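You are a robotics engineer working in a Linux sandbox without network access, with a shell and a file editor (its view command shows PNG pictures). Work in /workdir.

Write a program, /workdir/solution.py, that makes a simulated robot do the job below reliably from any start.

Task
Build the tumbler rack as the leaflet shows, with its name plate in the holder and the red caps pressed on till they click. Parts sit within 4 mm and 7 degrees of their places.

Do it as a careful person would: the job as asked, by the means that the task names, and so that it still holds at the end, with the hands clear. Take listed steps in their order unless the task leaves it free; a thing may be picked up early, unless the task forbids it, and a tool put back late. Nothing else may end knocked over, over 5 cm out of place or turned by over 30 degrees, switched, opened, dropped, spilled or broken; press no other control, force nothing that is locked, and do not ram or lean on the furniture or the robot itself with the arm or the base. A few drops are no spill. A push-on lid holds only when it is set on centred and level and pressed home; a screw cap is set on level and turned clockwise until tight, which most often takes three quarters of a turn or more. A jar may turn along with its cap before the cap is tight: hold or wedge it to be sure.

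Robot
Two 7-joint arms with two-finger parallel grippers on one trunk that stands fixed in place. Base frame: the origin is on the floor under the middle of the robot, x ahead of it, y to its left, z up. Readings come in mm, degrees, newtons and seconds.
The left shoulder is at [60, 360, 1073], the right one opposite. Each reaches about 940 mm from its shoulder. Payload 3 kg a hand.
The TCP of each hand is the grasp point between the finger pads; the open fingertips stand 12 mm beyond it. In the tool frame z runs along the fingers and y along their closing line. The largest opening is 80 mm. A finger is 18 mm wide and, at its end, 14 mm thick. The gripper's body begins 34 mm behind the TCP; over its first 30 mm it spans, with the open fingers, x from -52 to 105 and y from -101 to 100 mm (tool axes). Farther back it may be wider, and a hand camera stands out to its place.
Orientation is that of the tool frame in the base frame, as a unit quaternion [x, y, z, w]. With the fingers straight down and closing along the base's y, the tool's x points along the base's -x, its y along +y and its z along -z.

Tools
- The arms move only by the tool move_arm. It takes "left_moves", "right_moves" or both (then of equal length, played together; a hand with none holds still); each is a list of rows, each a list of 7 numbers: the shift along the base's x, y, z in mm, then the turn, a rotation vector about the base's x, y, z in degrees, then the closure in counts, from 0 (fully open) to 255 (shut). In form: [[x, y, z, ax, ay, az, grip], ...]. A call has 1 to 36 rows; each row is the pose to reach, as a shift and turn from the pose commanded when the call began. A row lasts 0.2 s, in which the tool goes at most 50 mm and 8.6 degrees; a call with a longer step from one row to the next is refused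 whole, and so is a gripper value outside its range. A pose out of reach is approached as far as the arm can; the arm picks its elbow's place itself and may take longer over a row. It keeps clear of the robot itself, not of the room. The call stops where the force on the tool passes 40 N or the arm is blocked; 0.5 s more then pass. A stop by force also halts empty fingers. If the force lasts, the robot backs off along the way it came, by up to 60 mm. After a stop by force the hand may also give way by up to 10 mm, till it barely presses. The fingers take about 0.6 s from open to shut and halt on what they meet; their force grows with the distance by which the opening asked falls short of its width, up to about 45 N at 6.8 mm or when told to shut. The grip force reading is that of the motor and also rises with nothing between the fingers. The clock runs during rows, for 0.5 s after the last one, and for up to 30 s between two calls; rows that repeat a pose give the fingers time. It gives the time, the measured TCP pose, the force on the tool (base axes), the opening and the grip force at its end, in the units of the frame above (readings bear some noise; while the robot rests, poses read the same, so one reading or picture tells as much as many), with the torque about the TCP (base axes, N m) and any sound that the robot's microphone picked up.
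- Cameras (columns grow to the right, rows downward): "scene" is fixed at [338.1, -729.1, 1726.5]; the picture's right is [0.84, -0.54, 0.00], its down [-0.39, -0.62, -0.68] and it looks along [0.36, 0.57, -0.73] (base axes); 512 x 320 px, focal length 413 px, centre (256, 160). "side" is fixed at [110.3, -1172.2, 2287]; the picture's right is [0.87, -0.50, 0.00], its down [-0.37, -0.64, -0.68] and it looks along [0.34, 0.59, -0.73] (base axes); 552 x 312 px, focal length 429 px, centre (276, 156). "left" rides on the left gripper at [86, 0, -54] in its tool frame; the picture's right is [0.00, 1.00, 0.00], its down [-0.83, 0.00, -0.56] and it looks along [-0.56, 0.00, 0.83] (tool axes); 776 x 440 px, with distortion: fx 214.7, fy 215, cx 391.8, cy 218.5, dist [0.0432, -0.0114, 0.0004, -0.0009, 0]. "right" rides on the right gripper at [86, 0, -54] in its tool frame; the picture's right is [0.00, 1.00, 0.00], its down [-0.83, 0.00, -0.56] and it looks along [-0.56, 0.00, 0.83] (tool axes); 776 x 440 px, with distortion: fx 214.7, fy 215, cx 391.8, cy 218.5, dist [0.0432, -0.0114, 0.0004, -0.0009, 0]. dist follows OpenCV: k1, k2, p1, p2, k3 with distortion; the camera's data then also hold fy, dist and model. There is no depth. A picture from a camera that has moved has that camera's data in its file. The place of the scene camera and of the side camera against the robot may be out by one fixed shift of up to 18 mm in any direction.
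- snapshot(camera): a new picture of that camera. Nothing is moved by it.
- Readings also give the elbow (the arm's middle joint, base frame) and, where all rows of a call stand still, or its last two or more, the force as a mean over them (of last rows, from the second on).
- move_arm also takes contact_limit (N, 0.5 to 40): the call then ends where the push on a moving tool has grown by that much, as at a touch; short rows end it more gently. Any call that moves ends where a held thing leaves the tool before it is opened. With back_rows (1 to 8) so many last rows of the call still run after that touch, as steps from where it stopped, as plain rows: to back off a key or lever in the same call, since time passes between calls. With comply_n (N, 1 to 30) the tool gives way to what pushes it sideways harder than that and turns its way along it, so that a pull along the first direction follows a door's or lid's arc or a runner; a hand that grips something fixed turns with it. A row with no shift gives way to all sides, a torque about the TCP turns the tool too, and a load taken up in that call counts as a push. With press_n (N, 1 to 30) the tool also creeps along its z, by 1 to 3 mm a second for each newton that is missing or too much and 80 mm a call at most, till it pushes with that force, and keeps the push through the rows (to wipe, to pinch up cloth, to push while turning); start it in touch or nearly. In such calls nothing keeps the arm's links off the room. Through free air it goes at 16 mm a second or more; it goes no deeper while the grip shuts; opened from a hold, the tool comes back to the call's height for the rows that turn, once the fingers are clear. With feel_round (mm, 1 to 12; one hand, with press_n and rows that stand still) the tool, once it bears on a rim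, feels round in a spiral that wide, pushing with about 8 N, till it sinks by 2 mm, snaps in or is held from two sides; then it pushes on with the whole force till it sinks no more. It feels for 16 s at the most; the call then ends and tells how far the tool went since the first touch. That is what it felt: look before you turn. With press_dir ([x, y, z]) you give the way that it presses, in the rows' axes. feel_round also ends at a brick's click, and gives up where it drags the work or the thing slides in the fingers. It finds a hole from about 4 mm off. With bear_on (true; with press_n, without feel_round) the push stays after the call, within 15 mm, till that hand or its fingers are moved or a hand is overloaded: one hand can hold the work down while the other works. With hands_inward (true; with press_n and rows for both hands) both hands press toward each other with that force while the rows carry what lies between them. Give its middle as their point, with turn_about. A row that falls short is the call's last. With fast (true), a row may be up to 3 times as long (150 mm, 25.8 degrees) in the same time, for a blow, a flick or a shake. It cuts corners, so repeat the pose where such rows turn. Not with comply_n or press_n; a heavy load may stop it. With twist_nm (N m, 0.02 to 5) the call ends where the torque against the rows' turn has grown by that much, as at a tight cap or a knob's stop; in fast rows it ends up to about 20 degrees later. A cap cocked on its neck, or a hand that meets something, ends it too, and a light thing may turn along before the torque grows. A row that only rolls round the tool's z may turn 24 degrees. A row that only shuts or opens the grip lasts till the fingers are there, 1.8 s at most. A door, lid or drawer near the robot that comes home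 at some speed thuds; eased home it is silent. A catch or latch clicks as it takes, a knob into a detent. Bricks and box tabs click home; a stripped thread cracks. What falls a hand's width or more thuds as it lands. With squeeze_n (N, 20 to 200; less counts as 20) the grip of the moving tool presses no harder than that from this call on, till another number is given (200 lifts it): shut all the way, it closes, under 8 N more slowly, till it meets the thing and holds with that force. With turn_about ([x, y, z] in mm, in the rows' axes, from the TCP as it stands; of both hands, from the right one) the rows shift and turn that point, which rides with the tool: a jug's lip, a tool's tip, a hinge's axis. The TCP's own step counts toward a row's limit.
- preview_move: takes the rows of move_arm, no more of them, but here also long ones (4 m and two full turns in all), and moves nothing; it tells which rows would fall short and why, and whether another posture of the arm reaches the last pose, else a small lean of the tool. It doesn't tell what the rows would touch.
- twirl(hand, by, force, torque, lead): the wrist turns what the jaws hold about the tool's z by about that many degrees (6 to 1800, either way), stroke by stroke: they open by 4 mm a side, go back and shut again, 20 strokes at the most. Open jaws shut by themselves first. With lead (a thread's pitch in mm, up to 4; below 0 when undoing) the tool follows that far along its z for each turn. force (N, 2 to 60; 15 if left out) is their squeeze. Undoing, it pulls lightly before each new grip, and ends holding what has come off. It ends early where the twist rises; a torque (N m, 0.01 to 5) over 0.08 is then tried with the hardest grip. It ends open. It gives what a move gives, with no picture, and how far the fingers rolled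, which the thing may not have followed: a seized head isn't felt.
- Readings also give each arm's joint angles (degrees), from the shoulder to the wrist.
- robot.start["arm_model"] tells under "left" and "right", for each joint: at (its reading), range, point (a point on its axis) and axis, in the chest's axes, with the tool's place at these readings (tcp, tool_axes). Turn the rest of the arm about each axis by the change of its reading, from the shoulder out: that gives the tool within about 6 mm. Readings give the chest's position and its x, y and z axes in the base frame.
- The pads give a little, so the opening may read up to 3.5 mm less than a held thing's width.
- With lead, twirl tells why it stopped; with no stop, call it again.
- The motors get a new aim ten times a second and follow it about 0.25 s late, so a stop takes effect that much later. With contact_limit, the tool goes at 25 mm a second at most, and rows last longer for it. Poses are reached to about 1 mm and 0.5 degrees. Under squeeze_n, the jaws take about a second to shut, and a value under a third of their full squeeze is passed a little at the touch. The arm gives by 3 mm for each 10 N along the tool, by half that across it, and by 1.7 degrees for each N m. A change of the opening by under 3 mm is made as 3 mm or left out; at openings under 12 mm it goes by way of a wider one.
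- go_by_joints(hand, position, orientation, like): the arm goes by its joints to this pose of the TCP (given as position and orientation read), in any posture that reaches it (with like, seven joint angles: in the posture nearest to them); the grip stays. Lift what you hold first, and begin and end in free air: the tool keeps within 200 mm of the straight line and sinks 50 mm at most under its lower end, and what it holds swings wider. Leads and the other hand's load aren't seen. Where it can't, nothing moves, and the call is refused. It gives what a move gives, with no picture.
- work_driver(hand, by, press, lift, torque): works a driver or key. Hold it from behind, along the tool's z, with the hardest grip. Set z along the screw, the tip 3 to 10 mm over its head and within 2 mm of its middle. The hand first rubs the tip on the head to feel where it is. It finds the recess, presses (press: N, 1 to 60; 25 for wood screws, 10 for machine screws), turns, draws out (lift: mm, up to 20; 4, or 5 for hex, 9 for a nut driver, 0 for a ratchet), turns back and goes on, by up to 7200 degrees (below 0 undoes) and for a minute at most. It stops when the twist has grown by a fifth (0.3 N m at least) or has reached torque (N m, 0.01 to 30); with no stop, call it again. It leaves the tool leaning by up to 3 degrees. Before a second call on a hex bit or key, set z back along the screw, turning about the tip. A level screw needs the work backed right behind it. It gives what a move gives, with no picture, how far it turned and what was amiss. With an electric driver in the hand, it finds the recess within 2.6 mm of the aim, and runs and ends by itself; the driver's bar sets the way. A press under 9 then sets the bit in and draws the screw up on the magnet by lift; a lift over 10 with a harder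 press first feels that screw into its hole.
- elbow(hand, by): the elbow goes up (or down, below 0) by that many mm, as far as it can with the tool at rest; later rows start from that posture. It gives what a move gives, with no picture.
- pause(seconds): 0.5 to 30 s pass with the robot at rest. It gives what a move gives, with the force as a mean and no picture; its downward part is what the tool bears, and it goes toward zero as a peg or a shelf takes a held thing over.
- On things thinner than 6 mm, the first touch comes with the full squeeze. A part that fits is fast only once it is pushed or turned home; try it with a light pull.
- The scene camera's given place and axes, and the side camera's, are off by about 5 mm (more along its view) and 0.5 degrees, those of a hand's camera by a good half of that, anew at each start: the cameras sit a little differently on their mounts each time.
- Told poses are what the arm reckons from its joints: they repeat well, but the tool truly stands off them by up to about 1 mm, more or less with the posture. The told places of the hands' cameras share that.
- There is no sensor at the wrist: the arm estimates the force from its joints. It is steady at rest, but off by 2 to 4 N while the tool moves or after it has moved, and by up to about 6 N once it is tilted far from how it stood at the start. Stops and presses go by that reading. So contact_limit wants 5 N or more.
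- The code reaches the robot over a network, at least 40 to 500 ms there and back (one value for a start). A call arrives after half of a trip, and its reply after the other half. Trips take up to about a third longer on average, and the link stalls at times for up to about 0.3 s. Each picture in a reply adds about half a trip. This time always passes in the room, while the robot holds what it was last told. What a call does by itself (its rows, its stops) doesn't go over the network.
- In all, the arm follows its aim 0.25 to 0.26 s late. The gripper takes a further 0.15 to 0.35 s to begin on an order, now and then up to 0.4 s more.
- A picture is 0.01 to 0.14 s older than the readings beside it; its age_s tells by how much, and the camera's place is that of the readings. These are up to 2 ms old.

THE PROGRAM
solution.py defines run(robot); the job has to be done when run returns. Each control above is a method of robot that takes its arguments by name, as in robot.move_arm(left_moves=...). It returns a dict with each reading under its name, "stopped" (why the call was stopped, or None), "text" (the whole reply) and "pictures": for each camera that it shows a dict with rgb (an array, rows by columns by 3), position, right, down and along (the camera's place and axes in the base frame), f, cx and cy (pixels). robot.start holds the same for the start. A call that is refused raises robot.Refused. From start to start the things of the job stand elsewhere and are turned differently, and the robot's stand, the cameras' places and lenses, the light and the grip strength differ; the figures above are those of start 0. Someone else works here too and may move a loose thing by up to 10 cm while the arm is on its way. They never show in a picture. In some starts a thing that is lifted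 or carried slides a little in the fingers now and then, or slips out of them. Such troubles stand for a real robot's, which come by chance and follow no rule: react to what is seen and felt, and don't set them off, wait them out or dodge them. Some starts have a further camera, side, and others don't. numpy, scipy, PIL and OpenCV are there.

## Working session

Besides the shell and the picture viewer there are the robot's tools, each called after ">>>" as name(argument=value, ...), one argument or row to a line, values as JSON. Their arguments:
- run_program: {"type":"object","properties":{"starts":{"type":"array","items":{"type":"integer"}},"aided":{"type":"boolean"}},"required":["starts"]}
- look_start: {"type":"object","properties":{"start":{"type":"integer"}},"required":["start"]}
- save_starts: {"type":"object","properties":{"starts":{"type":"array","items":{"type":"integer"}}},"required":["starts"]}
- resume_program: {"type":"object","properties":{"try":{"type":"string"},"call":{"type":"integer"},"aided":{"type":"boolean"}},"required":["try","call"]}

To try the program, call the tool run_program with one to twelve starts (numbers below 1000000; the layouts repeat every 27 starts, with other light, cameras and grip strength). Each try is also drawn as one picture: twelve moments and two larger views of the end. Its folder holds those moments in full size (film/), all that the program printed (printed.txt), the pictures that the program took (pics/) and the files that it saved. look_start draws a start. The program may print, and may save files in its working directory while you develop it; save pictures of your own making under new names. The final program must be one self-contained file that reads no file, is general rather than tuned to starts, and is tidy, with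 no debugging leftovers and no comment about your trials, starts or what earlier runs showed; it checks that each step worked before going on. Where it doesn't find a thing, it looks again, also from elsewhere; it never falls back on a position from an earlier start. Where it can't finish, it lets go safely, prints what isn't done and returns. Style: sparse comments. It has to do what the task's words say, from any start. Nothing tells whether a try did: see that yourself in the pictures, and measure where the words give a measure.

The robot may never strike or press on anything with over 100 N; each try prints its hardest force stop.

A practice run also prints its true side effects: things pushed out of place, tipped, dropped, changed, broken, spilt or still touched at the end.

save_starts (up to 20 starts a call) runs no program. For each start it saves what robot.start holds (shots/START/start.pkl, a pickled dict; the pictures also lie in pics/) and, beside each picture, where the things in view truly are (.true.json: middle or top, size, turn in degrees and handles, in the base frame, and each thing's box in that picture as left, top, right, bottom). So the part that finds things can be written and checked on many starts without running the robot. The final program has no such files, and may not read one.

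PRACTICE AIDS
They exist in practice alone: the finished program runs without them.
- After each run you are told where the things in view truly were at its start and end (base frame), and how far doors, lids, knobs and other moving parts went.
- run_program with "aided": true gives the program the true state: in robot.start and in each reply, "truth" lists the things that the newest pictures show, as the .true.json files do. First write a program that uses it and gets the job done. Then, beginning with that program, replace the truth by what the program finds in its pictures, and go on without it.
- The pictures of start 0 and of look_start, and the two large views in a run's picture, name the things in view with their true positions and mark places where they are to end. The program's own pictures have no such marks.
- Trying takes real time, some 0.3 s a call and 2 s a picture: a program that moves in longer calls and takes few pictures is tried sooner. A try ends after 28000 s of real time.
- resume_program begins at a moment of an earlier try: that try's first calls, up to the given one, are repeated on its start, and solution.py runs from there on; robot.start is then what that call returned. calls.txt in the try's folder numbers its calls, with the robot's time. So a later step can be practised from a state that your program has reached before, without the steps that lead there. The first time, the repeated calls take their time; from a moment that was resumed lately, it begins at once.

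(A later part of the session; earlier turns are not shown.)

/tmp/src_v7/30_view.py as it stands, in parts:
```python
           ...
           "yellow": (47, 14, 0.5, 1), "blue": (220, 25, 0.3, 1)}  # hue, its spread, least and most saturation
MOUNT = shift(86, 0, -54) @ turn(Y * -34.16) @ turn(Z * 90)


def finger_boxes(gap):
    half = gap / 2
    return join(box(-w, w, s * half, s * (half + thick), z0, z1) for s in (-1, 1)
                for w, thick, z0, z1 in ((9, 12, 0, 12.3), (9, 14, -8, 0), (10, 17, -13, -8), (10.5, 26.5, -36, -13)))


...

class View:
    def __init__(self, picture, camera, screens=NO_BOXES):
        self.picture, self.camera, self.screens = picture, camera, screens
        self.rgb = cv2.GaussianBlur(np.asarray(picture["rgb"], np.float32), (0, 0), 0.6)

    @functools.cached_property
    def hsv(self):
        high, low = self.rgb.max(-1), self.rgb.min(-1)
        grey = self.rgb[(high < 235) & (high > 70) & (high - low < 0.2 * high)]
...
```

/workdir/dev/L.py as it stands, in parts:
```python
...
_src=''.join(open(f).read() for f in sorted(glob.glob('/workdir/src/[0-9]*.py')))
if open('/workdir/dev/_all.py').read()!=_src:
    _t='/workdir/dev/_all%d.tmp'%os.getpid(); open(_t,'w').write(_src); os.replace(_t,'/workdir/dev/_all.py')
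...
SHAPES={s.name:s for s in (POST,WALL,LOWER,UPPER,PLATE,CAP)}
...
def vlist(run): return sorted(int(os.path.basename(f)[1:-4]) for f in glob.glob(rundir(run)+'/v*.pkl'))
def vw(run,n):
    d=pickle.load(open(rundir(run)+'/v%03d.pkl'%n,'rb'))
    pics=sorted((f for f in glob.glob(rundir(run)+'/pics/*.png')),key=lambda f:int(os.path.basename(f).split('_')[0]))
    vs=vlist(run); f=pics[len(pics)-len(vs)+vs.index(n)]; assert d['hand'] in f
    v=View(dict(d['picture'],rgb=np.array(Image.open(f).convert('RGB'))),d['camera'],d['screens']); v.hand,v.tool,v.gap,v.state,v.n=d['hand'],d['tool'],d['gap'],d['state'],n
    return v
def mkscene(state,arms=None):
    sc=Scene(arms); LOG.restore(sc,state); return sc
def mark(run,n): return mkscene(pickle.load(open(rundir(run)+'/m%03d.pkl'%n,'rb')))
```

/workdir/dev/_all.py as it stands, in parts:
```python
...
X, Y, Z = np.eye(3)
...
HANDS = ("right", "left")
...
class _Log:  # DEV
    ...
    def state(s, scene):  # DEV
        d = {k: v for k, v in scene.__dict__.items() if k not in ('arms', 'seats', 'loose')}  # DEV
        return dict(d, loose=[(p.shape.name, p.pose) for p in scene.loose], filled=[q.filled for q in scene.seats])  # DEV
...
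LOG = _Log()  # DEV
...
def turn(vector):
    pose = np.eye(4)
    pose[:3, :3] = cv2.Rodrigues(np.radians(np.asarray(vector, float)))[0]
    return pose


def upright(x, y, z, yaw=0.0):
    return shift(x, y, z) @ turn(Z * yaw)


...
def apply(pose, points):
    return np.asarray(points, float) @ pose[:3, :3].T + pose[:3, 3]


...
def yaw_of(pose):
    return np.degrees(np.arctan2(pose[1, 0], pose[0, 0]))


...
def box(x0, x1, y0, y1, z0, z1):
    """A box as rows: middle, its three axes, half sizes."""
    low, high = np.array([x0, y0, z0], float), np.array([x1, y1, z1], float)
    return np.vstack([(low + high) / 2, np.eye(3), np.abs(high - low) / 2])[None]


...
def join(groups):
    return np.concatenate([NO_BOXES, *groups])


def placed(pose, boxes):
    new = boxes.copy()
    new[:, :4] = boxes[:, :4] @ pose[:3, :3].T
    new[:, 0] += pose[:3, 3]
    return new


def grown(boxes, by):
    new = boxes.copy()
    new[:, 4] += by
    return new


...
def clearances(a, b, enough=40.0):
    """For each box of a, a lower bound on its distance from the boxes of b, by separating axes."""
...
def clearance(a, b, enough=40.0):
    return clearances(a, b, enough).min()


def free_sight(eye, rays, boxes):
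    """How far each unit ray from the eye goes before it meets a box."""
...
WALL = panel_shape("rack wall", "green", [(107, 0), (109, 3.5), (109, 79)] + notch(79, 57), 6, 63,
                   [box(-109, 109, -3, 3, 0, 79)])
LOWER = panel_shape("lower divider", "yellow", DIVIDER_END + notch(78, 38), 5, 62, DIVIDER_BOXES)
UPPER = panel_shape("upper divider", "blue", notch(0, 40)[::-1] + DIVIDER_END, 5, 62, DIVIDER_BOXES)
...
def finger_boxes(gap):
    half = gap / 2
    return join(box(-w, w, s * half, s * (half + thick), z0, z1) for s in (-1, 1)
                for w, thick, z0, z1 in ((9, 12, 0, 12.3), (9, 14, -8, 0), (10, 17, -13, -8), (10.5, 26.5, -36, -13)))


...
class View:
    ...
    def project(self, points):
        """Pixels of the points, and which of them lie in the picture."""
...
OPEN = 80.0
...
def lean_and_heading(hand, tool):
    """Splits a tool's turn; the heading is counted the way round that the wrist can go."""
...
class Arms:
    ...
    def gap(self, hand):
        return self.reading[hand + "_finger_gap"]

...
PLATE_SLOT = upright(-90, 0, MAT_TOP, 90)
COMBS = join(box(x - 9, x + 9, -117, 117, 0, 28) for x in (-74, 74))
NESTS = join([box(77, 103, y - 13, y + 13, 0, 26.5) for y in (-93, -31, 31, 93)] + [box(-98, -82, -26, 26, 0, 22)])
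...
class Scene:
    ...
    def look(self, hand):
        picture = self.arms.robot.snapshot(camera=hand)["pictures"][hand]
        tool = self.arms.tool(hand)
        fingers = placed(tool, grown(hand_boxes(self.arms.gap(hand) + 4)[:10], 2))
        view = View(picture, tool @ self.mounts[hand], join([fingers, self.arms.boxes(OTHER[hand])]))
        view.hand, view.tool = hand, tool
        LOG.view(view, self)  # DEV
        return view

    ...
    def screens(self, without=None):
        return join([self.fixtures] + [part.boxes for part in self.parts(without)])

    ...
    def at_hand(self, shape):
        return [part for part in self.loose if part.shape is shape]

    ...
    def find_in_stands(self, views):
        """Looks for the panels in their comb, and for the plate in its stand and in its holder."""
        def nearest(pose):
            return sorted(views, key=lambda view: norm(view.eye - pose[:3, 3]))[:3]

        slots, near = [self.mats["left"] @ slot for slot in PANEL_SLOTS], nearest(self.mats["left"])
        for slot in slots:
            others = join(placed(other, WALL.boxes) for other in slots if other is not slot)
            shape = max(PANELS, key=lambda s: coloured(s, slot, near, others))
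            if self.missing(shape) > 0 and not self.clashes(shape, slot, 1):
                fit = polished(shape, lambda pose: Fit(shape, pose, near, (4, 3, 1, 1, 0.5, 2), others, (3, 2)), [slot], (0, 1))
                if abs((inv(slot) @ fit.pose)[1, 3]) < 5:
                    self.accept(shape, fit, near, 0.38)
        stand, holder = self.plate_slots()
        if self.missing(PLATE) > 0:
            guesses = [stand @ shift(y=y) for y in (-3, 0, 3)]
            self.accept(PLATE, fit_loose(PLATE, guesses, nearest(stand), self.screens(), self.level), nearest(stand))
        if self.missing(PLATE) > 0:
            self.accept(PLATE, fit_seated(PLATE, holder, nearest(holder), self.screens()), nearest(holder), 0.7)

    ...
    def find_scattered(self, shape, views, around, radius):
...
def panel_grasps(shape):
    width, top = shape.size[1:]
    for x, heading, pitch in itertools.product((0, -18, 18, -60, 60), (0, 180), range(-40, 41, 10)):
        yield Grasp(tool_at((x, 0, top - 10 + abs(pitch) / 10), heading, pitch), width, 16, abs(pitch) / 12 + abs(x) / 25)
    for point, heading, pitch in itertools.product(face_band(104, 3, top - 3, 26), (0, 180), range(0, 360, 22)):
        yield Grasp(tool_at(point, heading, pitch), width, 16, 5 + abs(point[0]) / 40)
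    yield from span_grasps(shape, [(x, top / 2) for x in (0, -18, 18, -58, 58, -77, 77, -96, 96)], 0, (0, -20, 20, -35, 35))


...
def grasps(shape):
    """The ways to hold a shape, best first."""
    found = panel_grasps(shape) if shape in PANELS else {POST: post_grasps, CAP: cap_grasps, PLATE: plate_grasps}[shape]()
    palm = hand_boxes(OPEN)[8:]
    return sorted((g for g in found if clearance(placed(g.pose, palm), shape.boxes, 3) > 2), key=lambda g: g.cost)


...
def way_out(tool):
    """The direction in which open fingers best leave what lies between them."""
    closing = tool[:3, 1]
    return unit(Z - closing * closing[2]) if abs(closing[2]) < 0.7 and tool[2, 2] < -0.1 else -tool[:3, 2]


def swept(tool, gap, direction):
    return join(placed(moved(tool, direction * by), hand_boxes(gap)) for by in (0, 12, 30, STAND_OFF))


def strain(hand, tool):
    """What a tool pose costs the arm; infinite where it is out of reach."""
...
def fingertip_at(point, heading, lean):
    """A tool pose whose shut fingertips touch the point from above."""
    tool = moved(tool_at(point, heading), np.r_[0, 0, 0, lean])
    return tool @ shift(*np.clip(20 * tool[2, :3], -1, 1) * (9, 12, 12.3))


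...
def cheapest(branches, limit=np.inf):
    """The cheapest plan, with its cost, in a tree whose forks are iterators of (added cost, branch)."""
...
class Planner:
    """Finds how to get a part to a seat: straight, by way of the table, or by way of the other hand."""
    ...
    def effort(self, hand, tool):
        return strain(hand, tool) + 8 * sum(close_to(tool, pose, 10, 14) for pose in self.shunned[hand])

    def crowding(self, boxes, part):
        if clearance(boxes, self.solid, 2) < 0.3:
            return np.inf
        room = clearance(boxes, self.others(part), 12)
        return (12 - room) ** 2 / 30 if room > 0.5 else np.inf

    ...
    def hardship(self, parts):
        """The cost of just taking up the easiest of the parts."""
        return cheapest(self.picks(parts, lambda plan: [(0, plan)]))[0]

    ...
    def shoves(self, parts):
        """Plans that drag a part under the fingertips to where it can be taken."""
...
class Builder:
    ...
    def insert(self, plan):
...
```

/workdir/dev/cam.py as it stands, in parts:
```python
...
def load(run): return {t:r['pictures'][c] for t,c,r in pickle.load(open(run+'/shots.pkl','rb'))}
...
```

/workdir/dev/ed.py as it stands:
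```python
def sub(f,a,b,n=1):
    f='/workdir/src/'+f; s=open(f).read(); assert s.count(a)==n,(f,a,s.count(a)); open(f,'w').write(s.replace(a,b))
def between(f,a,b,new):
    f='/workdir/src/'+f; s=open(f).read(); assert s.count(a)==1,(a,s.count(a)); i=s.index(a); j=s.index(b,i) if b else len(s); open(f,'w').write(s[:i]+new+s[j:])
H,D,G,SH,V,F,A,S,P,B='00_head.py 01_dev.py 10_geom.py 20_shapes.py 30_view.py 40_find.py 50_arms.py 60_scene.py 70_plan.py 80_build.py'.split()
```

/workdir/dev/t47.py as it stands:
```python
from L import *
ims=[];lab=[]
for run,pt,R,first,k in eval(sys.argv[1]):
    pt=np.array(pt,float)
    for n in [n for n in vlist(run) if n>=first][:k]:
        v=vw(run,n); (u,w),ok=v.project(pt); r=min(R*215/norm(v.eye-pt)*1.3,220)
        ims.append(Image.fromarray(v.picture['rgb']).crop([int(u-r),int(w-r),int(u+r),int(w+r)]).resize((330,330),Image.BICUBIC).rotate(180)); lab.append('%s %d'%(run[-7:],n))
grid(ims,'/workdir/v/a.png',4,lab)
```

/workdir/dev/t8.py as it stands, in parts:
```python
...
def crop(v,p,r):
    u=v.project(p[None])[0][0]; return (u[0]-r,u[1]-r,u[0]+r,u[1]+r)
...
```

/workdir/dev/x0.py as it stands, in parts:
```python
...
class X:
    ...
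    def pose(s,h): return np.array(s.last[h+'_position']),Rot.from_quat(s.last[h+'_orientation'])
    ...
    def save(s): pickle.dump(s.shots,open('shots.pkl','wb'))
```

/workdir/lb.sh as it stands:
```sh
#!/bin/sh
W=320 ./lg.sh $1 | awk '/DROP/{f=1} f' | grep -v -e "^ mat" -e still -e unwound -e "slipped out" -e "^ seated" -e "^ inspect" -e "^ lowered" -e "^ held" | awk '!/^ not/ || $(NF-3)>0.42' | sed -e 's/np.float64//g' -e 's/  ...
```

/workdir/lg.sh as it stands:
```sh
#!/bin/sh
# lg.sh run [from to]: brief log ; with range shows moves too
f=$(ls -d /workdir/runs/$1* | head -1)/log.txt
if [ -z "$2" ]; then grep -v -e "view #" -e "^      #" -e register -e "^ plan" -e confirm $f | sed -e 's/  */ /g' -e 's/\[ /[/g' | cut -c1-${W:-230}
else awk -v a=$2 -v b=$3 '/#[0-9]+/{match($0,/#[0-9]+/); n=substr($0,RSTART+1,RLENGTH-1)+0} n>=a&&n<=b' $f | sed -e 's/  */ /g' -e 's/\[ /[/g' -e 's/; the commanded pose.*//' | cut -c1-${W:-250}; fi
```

```bash
cd /workdir; W2=220 ./lb.sh 032_start24 | tail -42 | cut -c1-220
```

```text
227 PLAN rack wall left 205.10 from [784.7 415.7 748.7] yaw -4.5 tilt 0.0 seat grasp [-18. 0. 69.] ((6.0), 16) [-0. 0. 0. -4.] [-0. -0. 0. -0.] 96.30 24.79
254 PLAN rack wall left 200.99 from [787.2 447. 748.7] yaw -4.5 tilt 0.3 seat grasp [0. 0. 69.] ((6.0), 16) [0. -0. 0. -4.] [-0. -0. 0. -0.] 73.30 123.62
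254 DROP ('rack wall', 2) 6 [732.9 243.6 844.1] yaw -15.2 tilt 0.3
266  forget upper divider [770. 230.2 747.9] yaw -4.6 tilt 0.1
266  forget upper divider [772.4 261.3 748.1] yaw -4.6 tilt 0.1
266  not rack wall [772. 225.5 749.2] yaw -4.8 tilt 0.6 0.30 752 0.83 0 []
266  not rack wall [770.8 262. 748.6] yaw -4.6 tilt 0.6 0.29 538 0.75 0 []
266  not rack wall [780.4 416.2 748. ] yaw -4.6 tilt 0.0 0.20 342 0.00 0 []
266  not rack wall [791.4 446.3 747.8] yaw -4.9 tilt 0.1 0.17 314 0.01 0 []
266  found rack wall [748.9 282.3 830. ] yaw -19.2 tilt 90.3 0.82 686 0.99 0 []
266  found upper divider [759.6 242.3 747.7] yaw 4.9 tilt 0.2 0.51 151 0.81 0 []
266 PLAN rack wall left 23.07 from [748.9 282.3 830. ] yaw -19.2 tilt 90.3 to [675. 28.6 1003. ] yaw 16.9 tilt 46.9 HANDOVER grasp [58. -0.7 39.5] ((79.0), (87.0)) [0. -0. 0. -19.] [-40. -18. 0. 14.] 63.15 140.04
308 PLAN rack wall left 200.00 from [685.3 229.1 753.4] yaw -4.8 tilt 96.5 to [625.3 229.1 753.4] yaw -4.8 tilt 96.5 SHOVE grasp [10.3 17.3 31. ] (0, 0) [14. -5. 0. -90.] [14. -5. 0. -90.] 146.57 201.97
315  not rack wall [781.3 447.8 748.5] yaw -5.4 tilt 0.5 0.24 316 0.06 0 []
315  found rack wall [622.3 230.4 753.5] yaw -4.7 tilt 96.7 0.87 595 0.95 0 []
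315  found upper divider [772.8 260.8 748.9] yaw 175.4 tilt 0.1 0.86 572 0.97 0 ['upper divider']
315 PLAN rack wall left 221.78 from [622.3 230.4 753.5] yaw -4.7 tilt 96.7 to [686.8 6.5 911.7] yaw -88.2 tilt 14.3 HANDOVER grasp [-104. 0. 51.7] ((6.0), 16) [86. -43. 0. -29.] [-12. -10. 0. -91.] 186.76 179.39
315 DROP ('rack wall', 1) 21 [687.2 6.5 912. ] yaw -88.2 tilt 14.3
331  not rack wall [787.7 384.7 748.1] yaw -5.4 tilt 0.1 0.24 319 0.04 0 []
331  not rack wall [780.3 447.2 747.9] yaw -5.5 tilt 0.1 0.27 290 0.12 0 []
331  found rack wall [681.1 4. 767.8] yaw -98.6 tilt 89.9 0.80 600 0.98 0 []
331 PLAN rack wall right 0.00 from [681.1 4. 767.8] yaw -98.6 tilt 89.9 to [661.1 4. 767.8] yaw -98.6 tilt 89.9 SHOVE grasp [0. -15.3 39.5] (0, 0) [0. -0. 0. 30.] [0. -0. 0. 30.] 51.08 68.46
344  not rack wall [782.6 384.3 747.9] yaw -4.4 tilt 0.1 0.20 195 0.03 0 []
344  not rack wall [797.8 446.8 748.5] yaw -2.9 tilt 0.3 0.28 152 0.00 0 []
344  found rack wall [659.4 3.1 767.6] yaw -98.5 tilt 89.9 0.80 661 0.99 0 []
344 PLAN rack wall right 21.12 from [659.4 3.1 767.6] yaw -98.5 tilt 89.9 to [671.1 -28.9 923.5] yaw -41.6 tilt 47.9 HANDOVER grasp [0. -9.9 39.5] ((79.0), (87.0)) [0. -0. 0. 81.] [24. -46. 0. 149.] 70.04 224.35
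388 PLAN lower divider left 204.42 from [777.4 323.3 748.2] yaw -4.6 tilt 0.3 seat grasp [0. 0. 68.] ((5.0), 16) [0. 0. -0. -5.] [-0. 0. 0. -90.] 86.69 39.63
388 DROP ('lower divider', 2) 1 [768.4 254.1 859.8] yaw -50.6 tilt 0.9
400  not lower divider [781.1 321. 748.1] yaw -4.9 tilt 0.3 0.19 687 0.30 0 []
400  not lower divider [779. 349.2 748.4] yaw -4.4 tilt 0.8 0.12 809 0.16 0 []
400  found lower divider [776.6 290.3 828.5] yaw 133.4 tilt 89.9 0.88 779 0.96 0 []
400 PLAN lower divider left 0.00 from [776.6 290.3 828.5] yaw 133.4 tilt 89.9 to [766.6 273. 828.5] yaw 133.4 tilt 89.9 SHOVE grasp [-63. -14.8 39. ] (0, 0) [-0. -0. 0. -60.] [-0. -0. 0. -60.] 61.74 68.01
412  not lower divider [765.8 322.9 747.9] yaw -4.5 tilt 0.2 0.12 615 0.00 0 []
412  found lower divider [725.4 212. 746. ] yaw 179.6 tilt 90.2 0.74 554 0.90 0 []
412 PLAN lower divider left 204.88 from [774.8 292.2 748.1] yaw -4.6 tilt 0.1 seat grasp [0. 0. 68.] ((5.0), 16) [0. 0. -0. -5.] [-0. 0. 0. -90.] 86.72 39.90
439 SETBACK no way is found to bring the next lower divider to its place 
439  found lower divider [725.7 212.1 751.5] yaw 179.7 tilt 96.2 0.92 263 0.96 0 []
439 SETBACK no way is found to bring the next lower divider to its place 
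446  found lower divider [725.5 212. 752.1] yaw 179.6 tilt 96.7 0.91 270 0.96 0 []
446 SETBACK no way is found to bring the next lower divider to its place 
454  found lower divider [725.1 211.8 752.3] yaw -0.3 tilt 97.3 0.91 265 0.96 0 []
454 SETBACK no way is found to bring the next lower divider to its place 
```

```bash
cd /workdir && python3 - <<'E'
import sys; sys.path.insert(0,'/workdir/dev')
from ed import *
sub(S,"self.screens(), self.level), nearest(stand))","self.screens(), self.level), nearest(stand), 0.6)")
E
cd dev; python3 t47.py "[('032_start24',(725,174,747),150,440,3),('032_start24',(725,174,747),150,447,1)]"; cat > t55.py <<'E'
from L import *
run,name,first,k,at=eval(sys.argv[1])
sh=SHAPES[name]; ns=[n for n in vlist(run) if n>=first][:k]; vs=[vw(run,n) for n in ns]; sc=mkscene(vs[-1].state); LOG.file=sys.stdout
sc.find_in_stands(vs); sc.find_scattered(sh,vs,np.array(at),230)
pickle.dump(LOG.state(sc),open('/tmp/sc.pkl','wb'))
print('floor',sc.floor[:3,3],yaw_of(sc.floor),'mat',sc.mats['left'][:3,3],yaw_of(sc.mats['left']))
for p in sc.loose: LOG(p.shape.name,p.pose)
pl=Planner(sc,sh,{h:[] for h in HANDS}); parts=sc.at_hand(sh)
for part in parts:
    print('hard',pl.hardship([part]),'pushers',len(pl.pushers(part)))
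    things=join([pl.solid,pl.others(part)]); print(np.sort(clearances(things,part.boxes,10))[:6])
    print(cheapest(pl.shoves([part])))
E
python3 t55.py "('032_start24','lower divider',440,3,(725,174))"
```

```text
  found lower divider [725.76 212.1  751.51] yaw -0.4 tilt 96.5 0.92 308 0.96 0 []
floor [697.1   -1.76 740.  ] -0.2886504600765829 mat [778.45 338.54 740.05] -4.56123546137298
post cap [ 768.39 -217.23  748.47] yaw 17.3 tilt 0.0
post cap [ 805.7  -311.41  748.62] yaw -19.0 tilt 0.0
post cap [ 779.93 -419.99  746.87] yaw -13.9 tilt 18.2
post cap [ 905.58 -296.07  748.3 ] yaw 0.6 tilt 0.0
upper divider [759.61 242.3  747.73] yaw 4.9 tilt 0.2
upper divider [772.76 260.82 748.85] yaw 175.4 tilt 0.1
lower divider [725.76 212.1  751.51] yaw -0.4 tilt 96.5
hard inf pushers 0
[-0.6   0.85  1.09  4.58 10.   10.  ]
(inf, None)
```

View /workdir/v/a.png

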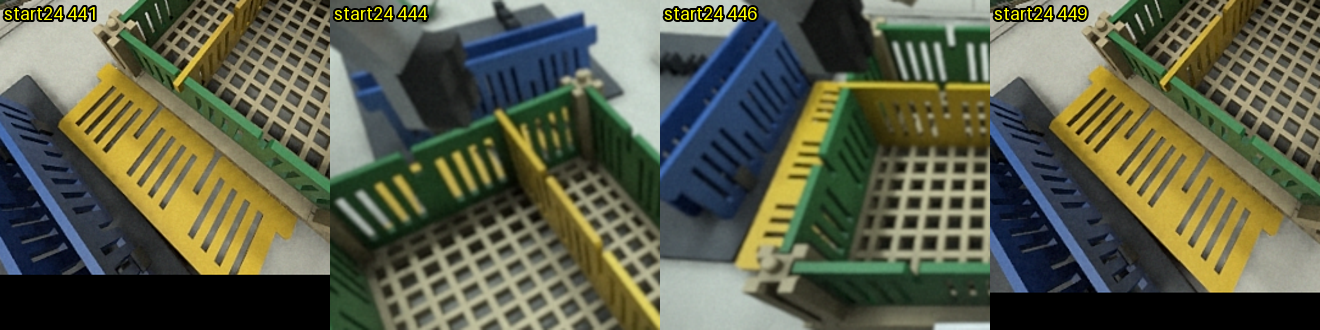

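```bash
cd /workdir/dev; cat > t56.py <<'E'
from L import *
sc=mkscene(pickle.load(open('/tmp/sc.pkl','rb'))); sh=LOWER
for fix in (0,1):
    if fix: sc.at_hand(UPPER)[0].pose=upright(770,230.2,748,-4.6)
    pl=Planner(sc,sh,{h:[] for h in HANDS}); part=sc.at_hand(sh)[0]
    leans = [(pitch,toward) for pitch in (8,15, 24, 31, 38, 48,58) for toward in range(-90,91,30)] + [(0,0)]
    out=[]
    for share,w in itertools.product((-0.25,-0.35,-0.44),(0,-0.3,0.3)):
        above = apply(part.pose,sh.middle+sh.size*(share,0,w)) + 300 * Z
        point = above - Z * free_sight(above, -Z[None], part.boxes)
        for hand, heading, (pitch,toward) in itertools.product(HANDS, range(0, 360, 15), leans):
            tool = fingertip_at(point, heading, -pitch * turn(Z * toward)[:3, 1])
            cost = pl.effort(hand, tool)
            if cost < np.inf:
                c=pl.crowding(swept(tool, 0, Z), part)
                if c<np.inf: out.append((round(cost+c,1),share,w,hand,heading,pitch,toward,round(clearance(swept(tool,0,Z)[8:14],pl.solid),1)))
    print(len(out),collections.Counter(o[1:3] for o in out)); [print(o) for o in sorted(out)[:14]]
E
time python3 t56.py | sed 's/np.float64//g'
```

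```text
137 Counter({(-0.44, -0.3): 76, (-0.35, -0.3): 31, (-0.44, 0): 14, (-0.25, -0.3): 13, (-0.35, 0): 3})
((0.3), -0.44, -0.3, 'left', 240, 31, 0, (11.6))
((0.3), -0.44, -0.3, 'left', 255, 15, 30, (7.8))
((0.3), -0.44, -0.3, 'left', 255, 15, 60, (2.0))
((0.3), -0.44, -0.3, 'left', 255, 31, 0, (15.7))
((0.3), -0.44, -0.3, 'left', 270, 15, 60, (1.3))
((0.3), -0.44, -0.3, 'left', 270, 15, 90, (1.0))
((0.3), -0.44, -0.3, 'left', 270, 24, 30, (2.6))
((0.3), -0.44, -0.3, 'left', 270, 31, 0, (13.4))
((0.3), -0.35, -0.3, 'left', 255, 15, 60, (5.4))
((0.3), -0.35, -0.3, 'left', 255, 15, 90, (6.9))
((0.3), -0.35, -0.3, 'left', 255, 24, 30, (4.4))
((0.3), -0.35, -0.3, 'left', 270, 15, 60, (6.3))
((0.3), -0.35, -0.3, 'left', 270, 15, 90, (6.6))
((0.3), -0.35, -0.3, 'left', 270, 24, 30, (3.3))
180 Counter({(-0.44, -0.3): 87, (-0.35, -0.3): 40, (-0.25, -0.3): 28, (-0.44, 0): 17, (-0.35, 0): 4, (-0.35, 0.3): 2, (-0.25, 0.3): 1, (-0.44, 0.3): 1})
((0.3), -0.44, -0.3, 'left', 240, 31, 0, (11.6))
((0.3), -0.44, -0.3, 'left', 255, 15, 30, (7.8))
((0.3), -0.44, -0.3, 'left', 255, 15, 60, (2.0))
((0.3), -0.44, -0.3, 'left', 255, 24, 0, (15.8))
((0.3), -0.44, -0.3, 'left', 255, 31, 0, (15.7))
((0.3), -0.44, -0.3, 'left', 270, 15, -30, (12.5))
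((0.3), -0.44, -0.3, 'left', 270, 15, 0, (13.5))
((0.3), -0.44, -0.3, 'left', 270, 15, 30, (9.9))
((0.3), -0.44, -0.3, 'left', 270, 15, 60, (1.3))
((0.3), -0.44, -0.3, 'left', 270, 15, 90, (1.0))
((0.3), -0.44, -0.3, 'left', 270, 24, 0, (13.4))
((0.3), -0.44, -0.3, 'left', 270, 24, 30, (2.6))
((0.3), -0.44, -0.3, 'left', 270, 31, 0, (13.4))
((0.3), -0.44, -0.3, 'left', 285, 31, 0, (4.5))
real	0m12.703s
user	0m12.870s
sys	0m0.030s
```

```bash
cd /workdir; W2=220 ./lb.sh 032_start19 | grep -v " not " | tail -32 | cut -c1-200; cd dev; ls ../runs/032_start19/m*.pkl | xargs -n1 basename | tr '\n' ' '
```

```text
248  found rack wall [780.8 441.4 777.2] yaw 6.3 tilt 89.7 0.89 631 0.98 0 []
248 PLAN rack wall left 200.00 from [780.8 441.4 777.2] yaw 6.3 tilt 89.7 to [765.3 499.4 777.2] yaw 6.3 tilt 89.7 SHOVE grasp [0. -15.3 39.6] (0, 0) [-0. -0. 0. -75.] [-0. -0. 0. -75.] 76.50 79.70
260  found rack wall [779.1 444.8 777.6] yaw -173.3 tilt 90.0 0.86 607 0.98 0 []
260 PLAN rack wall left 200.00 from [779.1 444.8 777.6] yaw -173.3 tilt 90.0 to [763.6 502.8 777.6] yaw -173.3 tilt 90.0 SHOVE grasp [-0. 15.3 39.5] (0, 0) [-0. 0. 0. -90.] [-0. 0. 0. -90.] 77.89 80.7
272  found rack wall [765.9 494.5 777.7] yaw -173.2 tilt 89.6 0.89 617 0.95 0 []
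272 PLAN rack wall left 200.00 from [765.9 494.5 777.7] yaw -173.2 tilt 89.6 to [665.9 494.5 777.7] yaw -173.2 tilt 89.6 SHOVE grasp [0. 15.3 39.6] (0, 0) [-0. -0. 0. -75.] [-0. -0. 0. -75.] 80.76 176
284  found rack wall [671.7 494.8 777.1] yaw 9.3 tilt 89.3 0.89 531 0.94 0 []
284 PLAN rack wall left 200.00 from [671.7 494.8 777.1] yaw 9.3 tilt 89.3 to [585.1 544.8 777.1] yaw 9.3 tilt 89.3 SHOVE grasp [0. -15.3 39.7] (0, 0) [-0. -0. 0. -75.] [-0. -0. 0. -75.] 172.60 236.79
296  found rack wall [586.3 653.5 750.6] yaw -81.3 tilt 89.9 0.51 62 0.91 0 []
296 PLAN rack wall left 207.09 from [586.3 653.5 750.6] yaw -81.3 tilt 89.9 seat grasp [-60. 0. 71.] ((6.0), 16) [-18. -88. 0. 79.] [20. 1. -0. -86.] 246.37 105.91
296  preview 15 left hand would fall short: row 12, 13, 14, 15 (row 12: joint 5, 6 at its end (1 is at the shoulder); short by 80.0 mm and 22.0 degrees; another posture of the arm reaches the last pos
296 PLAN rack wall left 208.04 from [586.3 653.5 750.6] yaw -81.3 tilt 89.9 seat grasp [-60. 0. 71.] ((6.0), 16) [-18. -88. 0. 79.] [-20. -1. 0. 94.] 246.37 254.42
296 SETBACK the rack wall is no longer where it was 
308  found rack wall [588.1 543.3 775.6] yaw 9.5 tilt 89.4 0.79 331 0.96 0 []
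308 PLAN rack wall left 200.00 from [588.1 543.3 775.6] yaw 9.5 tilt 89.4 to [788.1 543.3 775.6] yaw 9.5 tilt 89.4 SHOVE grasp [0. -15.3 39.7] (0, 0) [-0. -0. 0. -75.] [-0. -0. 0. -75.] 234.53 48.08
320  found rack wall [605. 644. 750.8] yaw -82.3 tilt 90.0 0.51 49 1.00 0 []
320 PLAN rack wall left 209.44 from [605. 644. 750.8] yaw -82.3 tilt 90.0 seat grasp [-57.8 0. 76. ] ((6.0), 16) [-34. -83. 0. 68.] [-30. -2. 0. 94.] 218.83 264.80
320  preview 7 left hand would fall short: row 5, 6, 7 (row 5: joint 1, 5 at its end (1 is at the shoulder); short by 28.0 mm and 6.0 degrees; another posture of the arm reaches the last pose)
320 PLAN rack wall left 209.62 from [605. 644. 750.8] yaw -82.3 tilt 90.0 seat grasp [-80.9 0. 76. ] ((6.0), 16) [-34. -83. 0. 68.] [30. 2. -0. -86.] 204.37 64.58
320  preview 7 left hand would fall short: row 5, 6, 7 (row 5: joint 1, 5 at its end (1 is at the shoulder); short by 40.0 mm and 9.0 degrees; another posture of the arm reaches the last pose)
320 PLAN rack wall left 221.95 from [605. 644. 750.8] yaw -82.3 tilt 90.0 to [694.1 46.2 913.3] yaw -115.8 tilt 21.8 HANDOVER grasp [-80.9 0. 76. ] ((6.0), 16) [-63. -64. 0. 46.] [-39. 7. 0. 55.] 135.
320  preview 6 left hand would fall short: row 4, 5, 6 (row 4: joint 1, 2 at its end (1 is at the shoulder); short by 74.0 mm and 14.0 degrees; another posture of the arm reaches the last pose)
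320 PLAN rack wall left 222.22 from [605. 644. 750.8] yaw -82.3 tilt 90.0 to [693.1 45.9 912.9] yaw -116.4 tilt 20.2 HANDOVER grasp [-57.8 0. 76. ] ((6.0), 16) [-63. -64. 0. 46.] [-39. 8. 0. 55.] 151.
320  preview 6 left hand would fall short: row 4, 5, 6 (row 4: joint 1, 2, 5 at its end (1 is at the shoulder); short by 56.0 mm and 11.0 degrees; another posture of the arm reaches the last pose)
320 PLAN rack wall left 200.00 from [605. 644. 750.8] yaw -82.3 tilt 90.0 to [638.8 653.1 750.8] yaw -82.3 tilt 90.0 SHOVE grasp [54.5 15.3 39.5] (0, 0) [-0. -0. 0. -90.] [-0. -0. 0. -90.] 236.65 202.
320 SETBACK an arm was stopped 
339 PLAN rack wall left 200.00 from [605. 644. 750.8] yaw -82.3 tilt 90.0 to [638.8 653.1 750.8] yaw -82.3 tilt 90.0 SHOVE grasp [54.5 15.3 39.5] (0, 0) [-0. -0. 0. -90.] [-0. -0. 0. -90.] 236.65 202.
339 SETBACK an arm was stopped 
344 PLAN rack wall left 200.00 from [605. 644. 750.8] yaw -82.3 tilt 90.0 to [638.8 653.1 750.8] yaw -82.3 tilt 90.0 SHOVE grasp [54.5 15.3 39.5] (0, 0) [-0. -0. 0. -90.] [-0. -0. 0. -90.] 236.65 202.
344 SETBACK an arm was stopped 
349 PLAN rack wall left 200.00 from [605. 644. 750.8] yaw -82.3 tilt 90.0 to [638.8 653.1 750.8] yaw -82.3 tilt 90.0 SHOVE grasp [54.5 15.3 39.5] (0, 0) [-0. -0. 0. -90.] [-0. -0. 0. -90.] 236.65 202.
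349 SETBACK an arm was stopped 
m012.pkl m028.pkl m049.pkl m065.pkl m083.pkl m101.pkl m141.pkl m159.pkl m182.pkl m204.pkl m214.pkl m241.pkl m248.pkl m260.pkl m272.pkl m284.pkl m296.pkl m308.pkl m320.pkl m339.pkl m344.pkl m349.pkl 
```

```bash
cd /workdir; W2=220 ./lb.sh 032_start19 | grep -v " not " | awk '$1>=204 && $1<=248' | cut -c1-200; cd dev;  python3 t47.py "[('032_start19',(777,408,778),150,215,4),('032_start19',(600,600,778),200,297,4)]"; python3 t55.py "('032_start19','rack wall',215,3,(777,408))" | cut -c1-200; grep -i -e "side effect" -A3 ../runs/032_start19/printed.txt
```

```text
214  found rack wall [777.4 408.6 777.9] yaw 6.3 tilt 90.4 0.90 582 0.98 0 []
214 PLAN rack wall left 200.93 from [768.2 512.9 748.1] yaw -0.4 tilt 0.1 seat grasp [0. 0. 69.] ((6.0), 16) [0. 0. -0. -0.] [0. -0. 0. 4.] 80.93 143.66
241 PLAN rack wall left 200.00 from [777.4 408.6 777.9] yaw 6.3 tilt 90.4 to [777.4 468.6 777.9] yaw 6.3 tilt 90.4 SHOVE grasp [0. -15.3 39.4] (0, 0) [-0. -0. 0. -75.] [-0. -0. 0. -75.] 84.65 74.93
248  found rack wall [780.8 441.4 777.2] yaw 6.3 tilt 89.7 0.89 631 0.98 0 []
248 PLAN rack wall left 200.00 from [780.8 441.4 777.2] yaw 6.3 tilt 89.7 to [765.3 499.4 777.2] yaw 6.3 tilt 89.7 SHOVE grasp [0. -15.3 39.6] (0, 0) [-0. -0. 0. -75.] [-0. -0. 0. -75.] 76.50 79.70
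  not rack wall [766.89 448.9  748.2 ] yaw -0.5 tilt 0.5 0.31 567 0.79 0 []
  not rack wall [772.95 480.8  748.68] yaw -0.7 tilt 0.5 0.28 545 0.63 0 []
  found rack wall [777.37 408.58 777.87] yaw 6.3 tilt 90.4 0.90 582 0.98 0 []
floor [699.24  42.75 740.  ] 3.4537474801480315 mat [767.15 403.13 740.01] -0.5388143099295566
upper divider [766.18 295.7  747.43] yaw -0.6 tilt 0.1
upper divider [766.68 326.63 747.59] yaw -0.6 tilt 0.1
lower divider [766.94 357.8  747.7 ] yaw -0.6 tilt 0.1
lower divider [767.25 388.77 747.49] yaw -0.5 tilt 0.0
rack wall [768.21 512.91 748.1 ] yaw -0.4 tilt 0.1
post cap [ 814.7  -320.06  748.67] yaw 12.3 tilt 0.0
post cap [ 815.75 -261.18  748.8 ] yaw -8.2 tilt 0.0
post cap [ 787.87 -209.56  748.58] yaw -8.0 tilt 0.0
rack wall [777.37 408.58 777.87] yaw 6.3 tilt 90.4
hard 0.4879202513576023 pushers 1592
[-10.42 -10.14   0.05   8.06   9.94  10.  ]
(np.float64(0.9922191653899166), Plan(hand='left', part=<_all.Part object at 0x7f949e07ac40>, grasp=Grasp(pose=array([[-0.87,  0.49,  0.  , -0.02],
       [ 0.49,  0.87, -0.  ,  0.11],
       [-0.  , -0.  , -1.  , 91.3 ],
       [ 0.  ,  0.  ,  0.  ,  1.  ]]), width=0, opening=0, cost=0), seat=None, target=array([[  1.  ,   0.01,   0.  , 748.21],
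       [ -0.01,   1.  ,  -0.  , 512.91],
       [ -0.  ,   0.  ,   1.  , 748.1 ],
       [  0.  ,   0.  ,   0.  ,   1.  ]]), next_grasp=None))
hard inf pushers 191
[ 4.57  6.16  6.54  9.94 10.   10.  ]
(np.float64(5.434523175209748), Plan(hand='left', part=<_all.Part object at 0x7f949daaa270>, grasp=Grasp(pose=array([[ -0.15,   0.99,  -0.  ,   0.04],
       [ -0.01,   0.  ,   1.  , -15.3 ],
       [  0.99,   0.15,   0.01,  39.41],
       [  0.  ,   0.  ,   0.  ,   1.  ]]), width=0, opening=0, cost=0), seat=None, target=array([[  0.99,   0.  ,  -0.11, 677.37],
       [  0.11,  -0.01,   0.99, 408.58],
       [  0.  ,  -1.  ,  -0.01, 777.87],
       [  0.  ,   0.  ,   0.  ,   1.  ]]), next_grasp=None))
```

View /workdir/v/a.png

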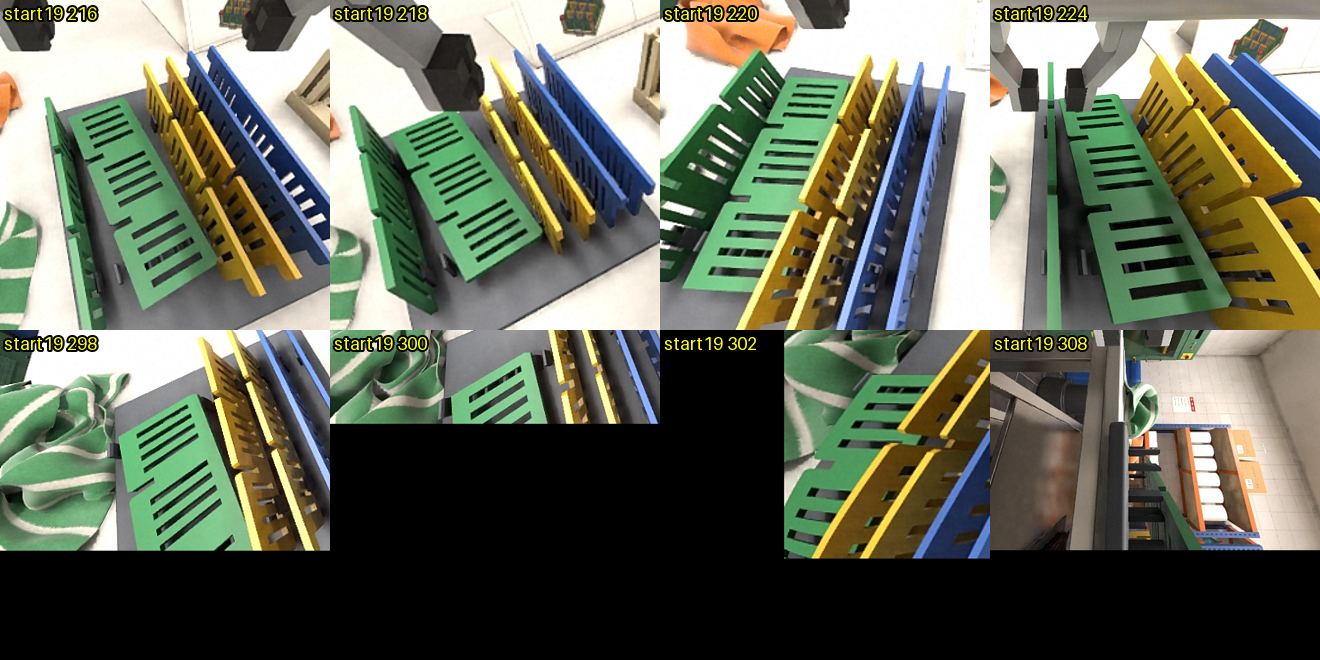

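```bash
cd /workdir/dev; cat > t57.py <<'E'
from L import *
v=vw('032_start19',224); s=5
im=Image.fromarray(v.picture['rgb']).resize((776*s,440*s),Image.BICUBIC); d=ImageDraw.Draw(im)
for b in finger_boxes(v.gap):
    m,h=b[0],b[4]; pts=[(m[0]+h[0],m[1]+a*h[1],m[2]+c*h[2]) for a,c in ((-1,-1),(1,-1),(1,1),(-1,1),(-1,-1))]
    d.line([tuple(p) for p in (v.project(apply(v.tool,pts))[0]+.5)*s],fill=(255,0,0),width=1)
im.crop([250*s,250*s,540*s,440*s]).rotate(180).save('../v/a.png')
E
python3 t57.py
```

```text
(no output)
```

View /workdir/v/a.png

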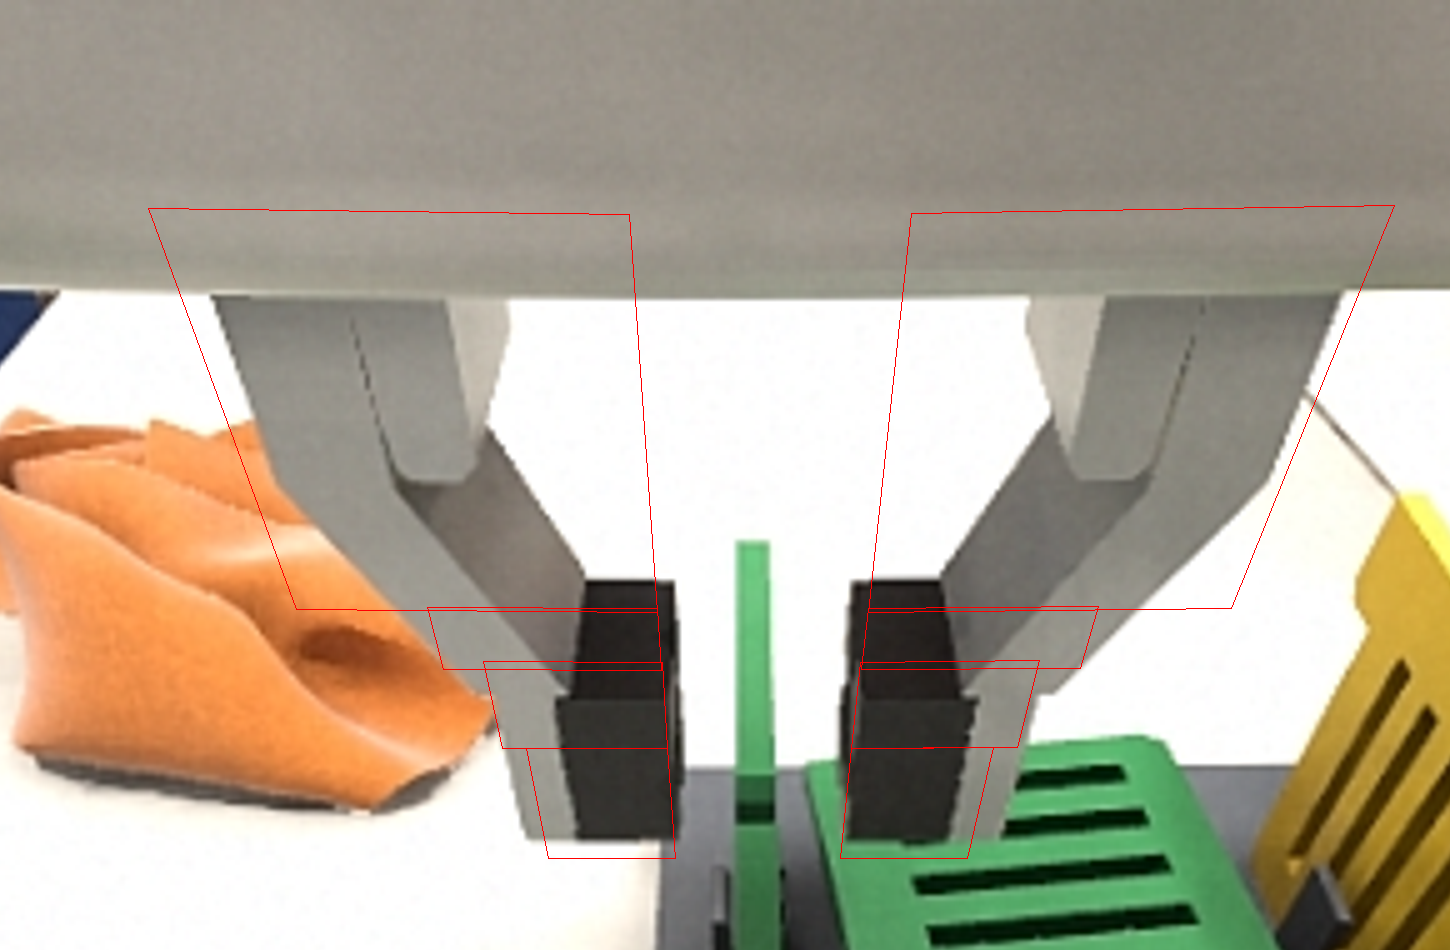

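```bash
cd /workdir && grep -n "\[8:\]\|\[:10\]" src/*.py; python3 - <<'E'
import sys; sys.path.insert(0,'/workdir/dev')
from ed import *
between(V,'def finger_boxes(gap):','class View:','''FINGER = ((9, 12, 0, 12.3), (9, 14, -8, 0), (10, 17, -13, -8), (10.5, 21.5, -18, -13), (10.5, 26, -36, -18))
PALM = join([box(-18, 18, -102, 102, -52, -34), box(-26, 26, -104, 104, -126, -52), box(-53, -26, -20, 20, -88, -46.5),
             box(26, 80, -10, 10, -98, -66), placed(MOUNT, box(-22, 22, -13, 13, -25, -2)), box(-46, 46, -46, 46, -260, -100)])


def finger_boxes(gap):
    return join(box(-half, half, side * gap / 2, side * (gap / 2 + thick), z0, z1) for side in (-1, 1) for half, thick, z0, z1 in FINGER)


@functools.cache
def hand_boxes(gap):
    return join([finger_boxes(gap), PALM])


''')
sub(V,'turn(Z * 90)\n\n\nFINGER','turn(Z * 90)\nFINGER')
sub(S,'grown(hand_boxes(self.arms.gap(hand) + 4)[:10], 2)','grown(join([finger_boxes(self.arms.gap(hand) + 4), PALM[:1]]), 2)')
sub(P,'''    palm = hand_boxes(OPEN)[8:]
''','')
sub(P,'placed(g.pose, palm)','placed(g.pose, PALM)')
sub(P,'hand_boxes(OPEN)[8:]','PALM')
sub(P,'(0, -18, 18, -58, 58, -77, 77, -96, 96)','range(-96, 97, 19 + 0)')
sub(P,'range(-96, 97, 19 + 0)','(0, -18, 18, -52, 52, -77, 77, -96, 96)')
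sub(S,'-117, 117, 0, 28)','-117, 117, 0, 34)')
E
sed -n 1,20p src/30_view.py; cd dev; cat > t58.py <<'E'
from L import *
sc=mark('032_start19',241); sh=WALL
pl=Planner(sc,sh,{h:[] for h in HANDS}); part=sc.at_hand(sh)[0]; out=[]
for g in grasps(sh):
    tool=part.pose@g.pose
    if g.width>70 and strain('left',tool)<np.inf:
        boxes = join([swept(tool, g.opening, way_out(tool)), swept(tool, g.width, Z)]); c=clearances(boxes,join([pl.others(part),pl.solid]))
        out.append((round(c.min(),1),c.argmin()%16,c.argmin()//16,g.pose[:3,3].round().tolist(),lean_and_heading('left',tool).round().tolist(),round(g.cost,1)))
for o in sorted(out)[::-1][:14]: print(o)
E
python3 t58.py | sed 's/np.[a-z]*64//g'
```

```text
src/40_find.py:269:        hole += facing * np.sign(0.85 * np.sort(light[8:])[1] - light[:8].min())
src/60_scene.py:81:        fingers = placed(tool, grown(hand_boxes(self.arms.gap(hand) + 4)[:10], 2))
src/70_plan.py:72:    palm = hand_boxes(OPEN)[8:]
src/70_plan.py:343:            limbs = [join([placed(target @ pose, hand_boxes(OPEN)[8:]), arm_boxes(hand, target @ pose)]) for hand, pose in holds.items()]
# ---------------------------------------------------------------- pictures

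COLOURS = {"tan": (40, 22, 0.13, 0.62), "red": (2, 13, 0.3, 1), "green": (135, 35, 0.25, 1),
           "yellow": (47, 14, 0.5, 1), "blue": (220, 25, 0.3, 1)}  # hue, its spread, least and most saturation
MOUNT = shift(86, 0, -54) @ turn(Y * -34.16) @ turn(Z * 90)
FINGER = ((9, 12, 0, 12.3), (9, 14, -8, 0), (10, 17, -13, -8), (10.5, 21.5, -18, -13), (10.5, 26, -36, -18))
PALM = join([box(-18, 18, -102, 102, -52, -34), box(-26, 26, -104, 104, -126, -52), box(-53, -26, -20, 20, -88, -46.5),
             box(26, 80, -10, 10, -98, -66), placed(MOUNT, box(-22, 22, -13, 13, -25, -2)), box(-46, 46, -46, 46, -260, -100)])


def finger_boxes(gap):
    return join(box(-half, half, side * gap / 2, side * (gap / 2 + thick), z0, z1) for side in (-1, 1) for half, thick, z0, z1 in FINGER)


@functools.cache
def hand_boxes(gap):
    return join([finger_boxes(gap), PALM])


class View:
((0.7), (9), (0), [52.0, -1.0, 40.0], [-16.0, -2.0, 0.0, -174.0], 9.9)
((0.7), (4), (0), [52.0, -1.0, 40.0], [-16.0, -2.0, 0.0, 6.0], 9.9)
((-0.6), (9), (0), [52.0, -4.0, 41.0], [-13.0, -22.0, 0.0, -171.0], 10.9)
((-0.6), (4), (0), [52.0, -4.0, 41.0], [-13.0, -22.0, 0.0, 9.0], 10.9)
((-1.8), (10), (0), [96.0, -8.0, 41.0], [-8.0, -21.0, 0.0, 8.0], 12.3)
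((-1.8), (10), (0), [96.0, -8.0, 41.0], [-8.0, -21.0, 0.0, -172.0], 12.3)
((-2.2), (9), (0), [52.0, -5.0, 40.0], [-10.0, -1.0, 0.0, -174.0], 8.9)
((-2.2), (4), (0), [52.0, -5.0, 40.0], [-10.0, -1.0, 0.0, 6.0], 8.9)
((-3.1), (5), (0), [52.0, 5.0, 38.0], [-16.0, -2.0, 0.0, 6.0], 7.9)
((-3.1), (0), (0), [52.0, 5.0, 38.0], [-16.0, -2.0, 0.0, -174.0], 7.9)
((-3.2), (9), (0), [0.0, -4.0, 41.0], [-18.0, 18.0, 0.0, -177.0], 8.0)
((-3.2), (4), (0), [0.0, -4.0, 41.0], [-18.0, 18.0, 0.0, 3.0], 8.0)
((-3.3), (9), (0), [52.0, -8.0, 41.0], [-8.0, -21.0, 0.0, -172.0], 9.9)
((-3.3), (9), (0), [18.0, -1.0, 40.0], [-16.0, -2.0, 0.0, -174.0], 8.0)
```

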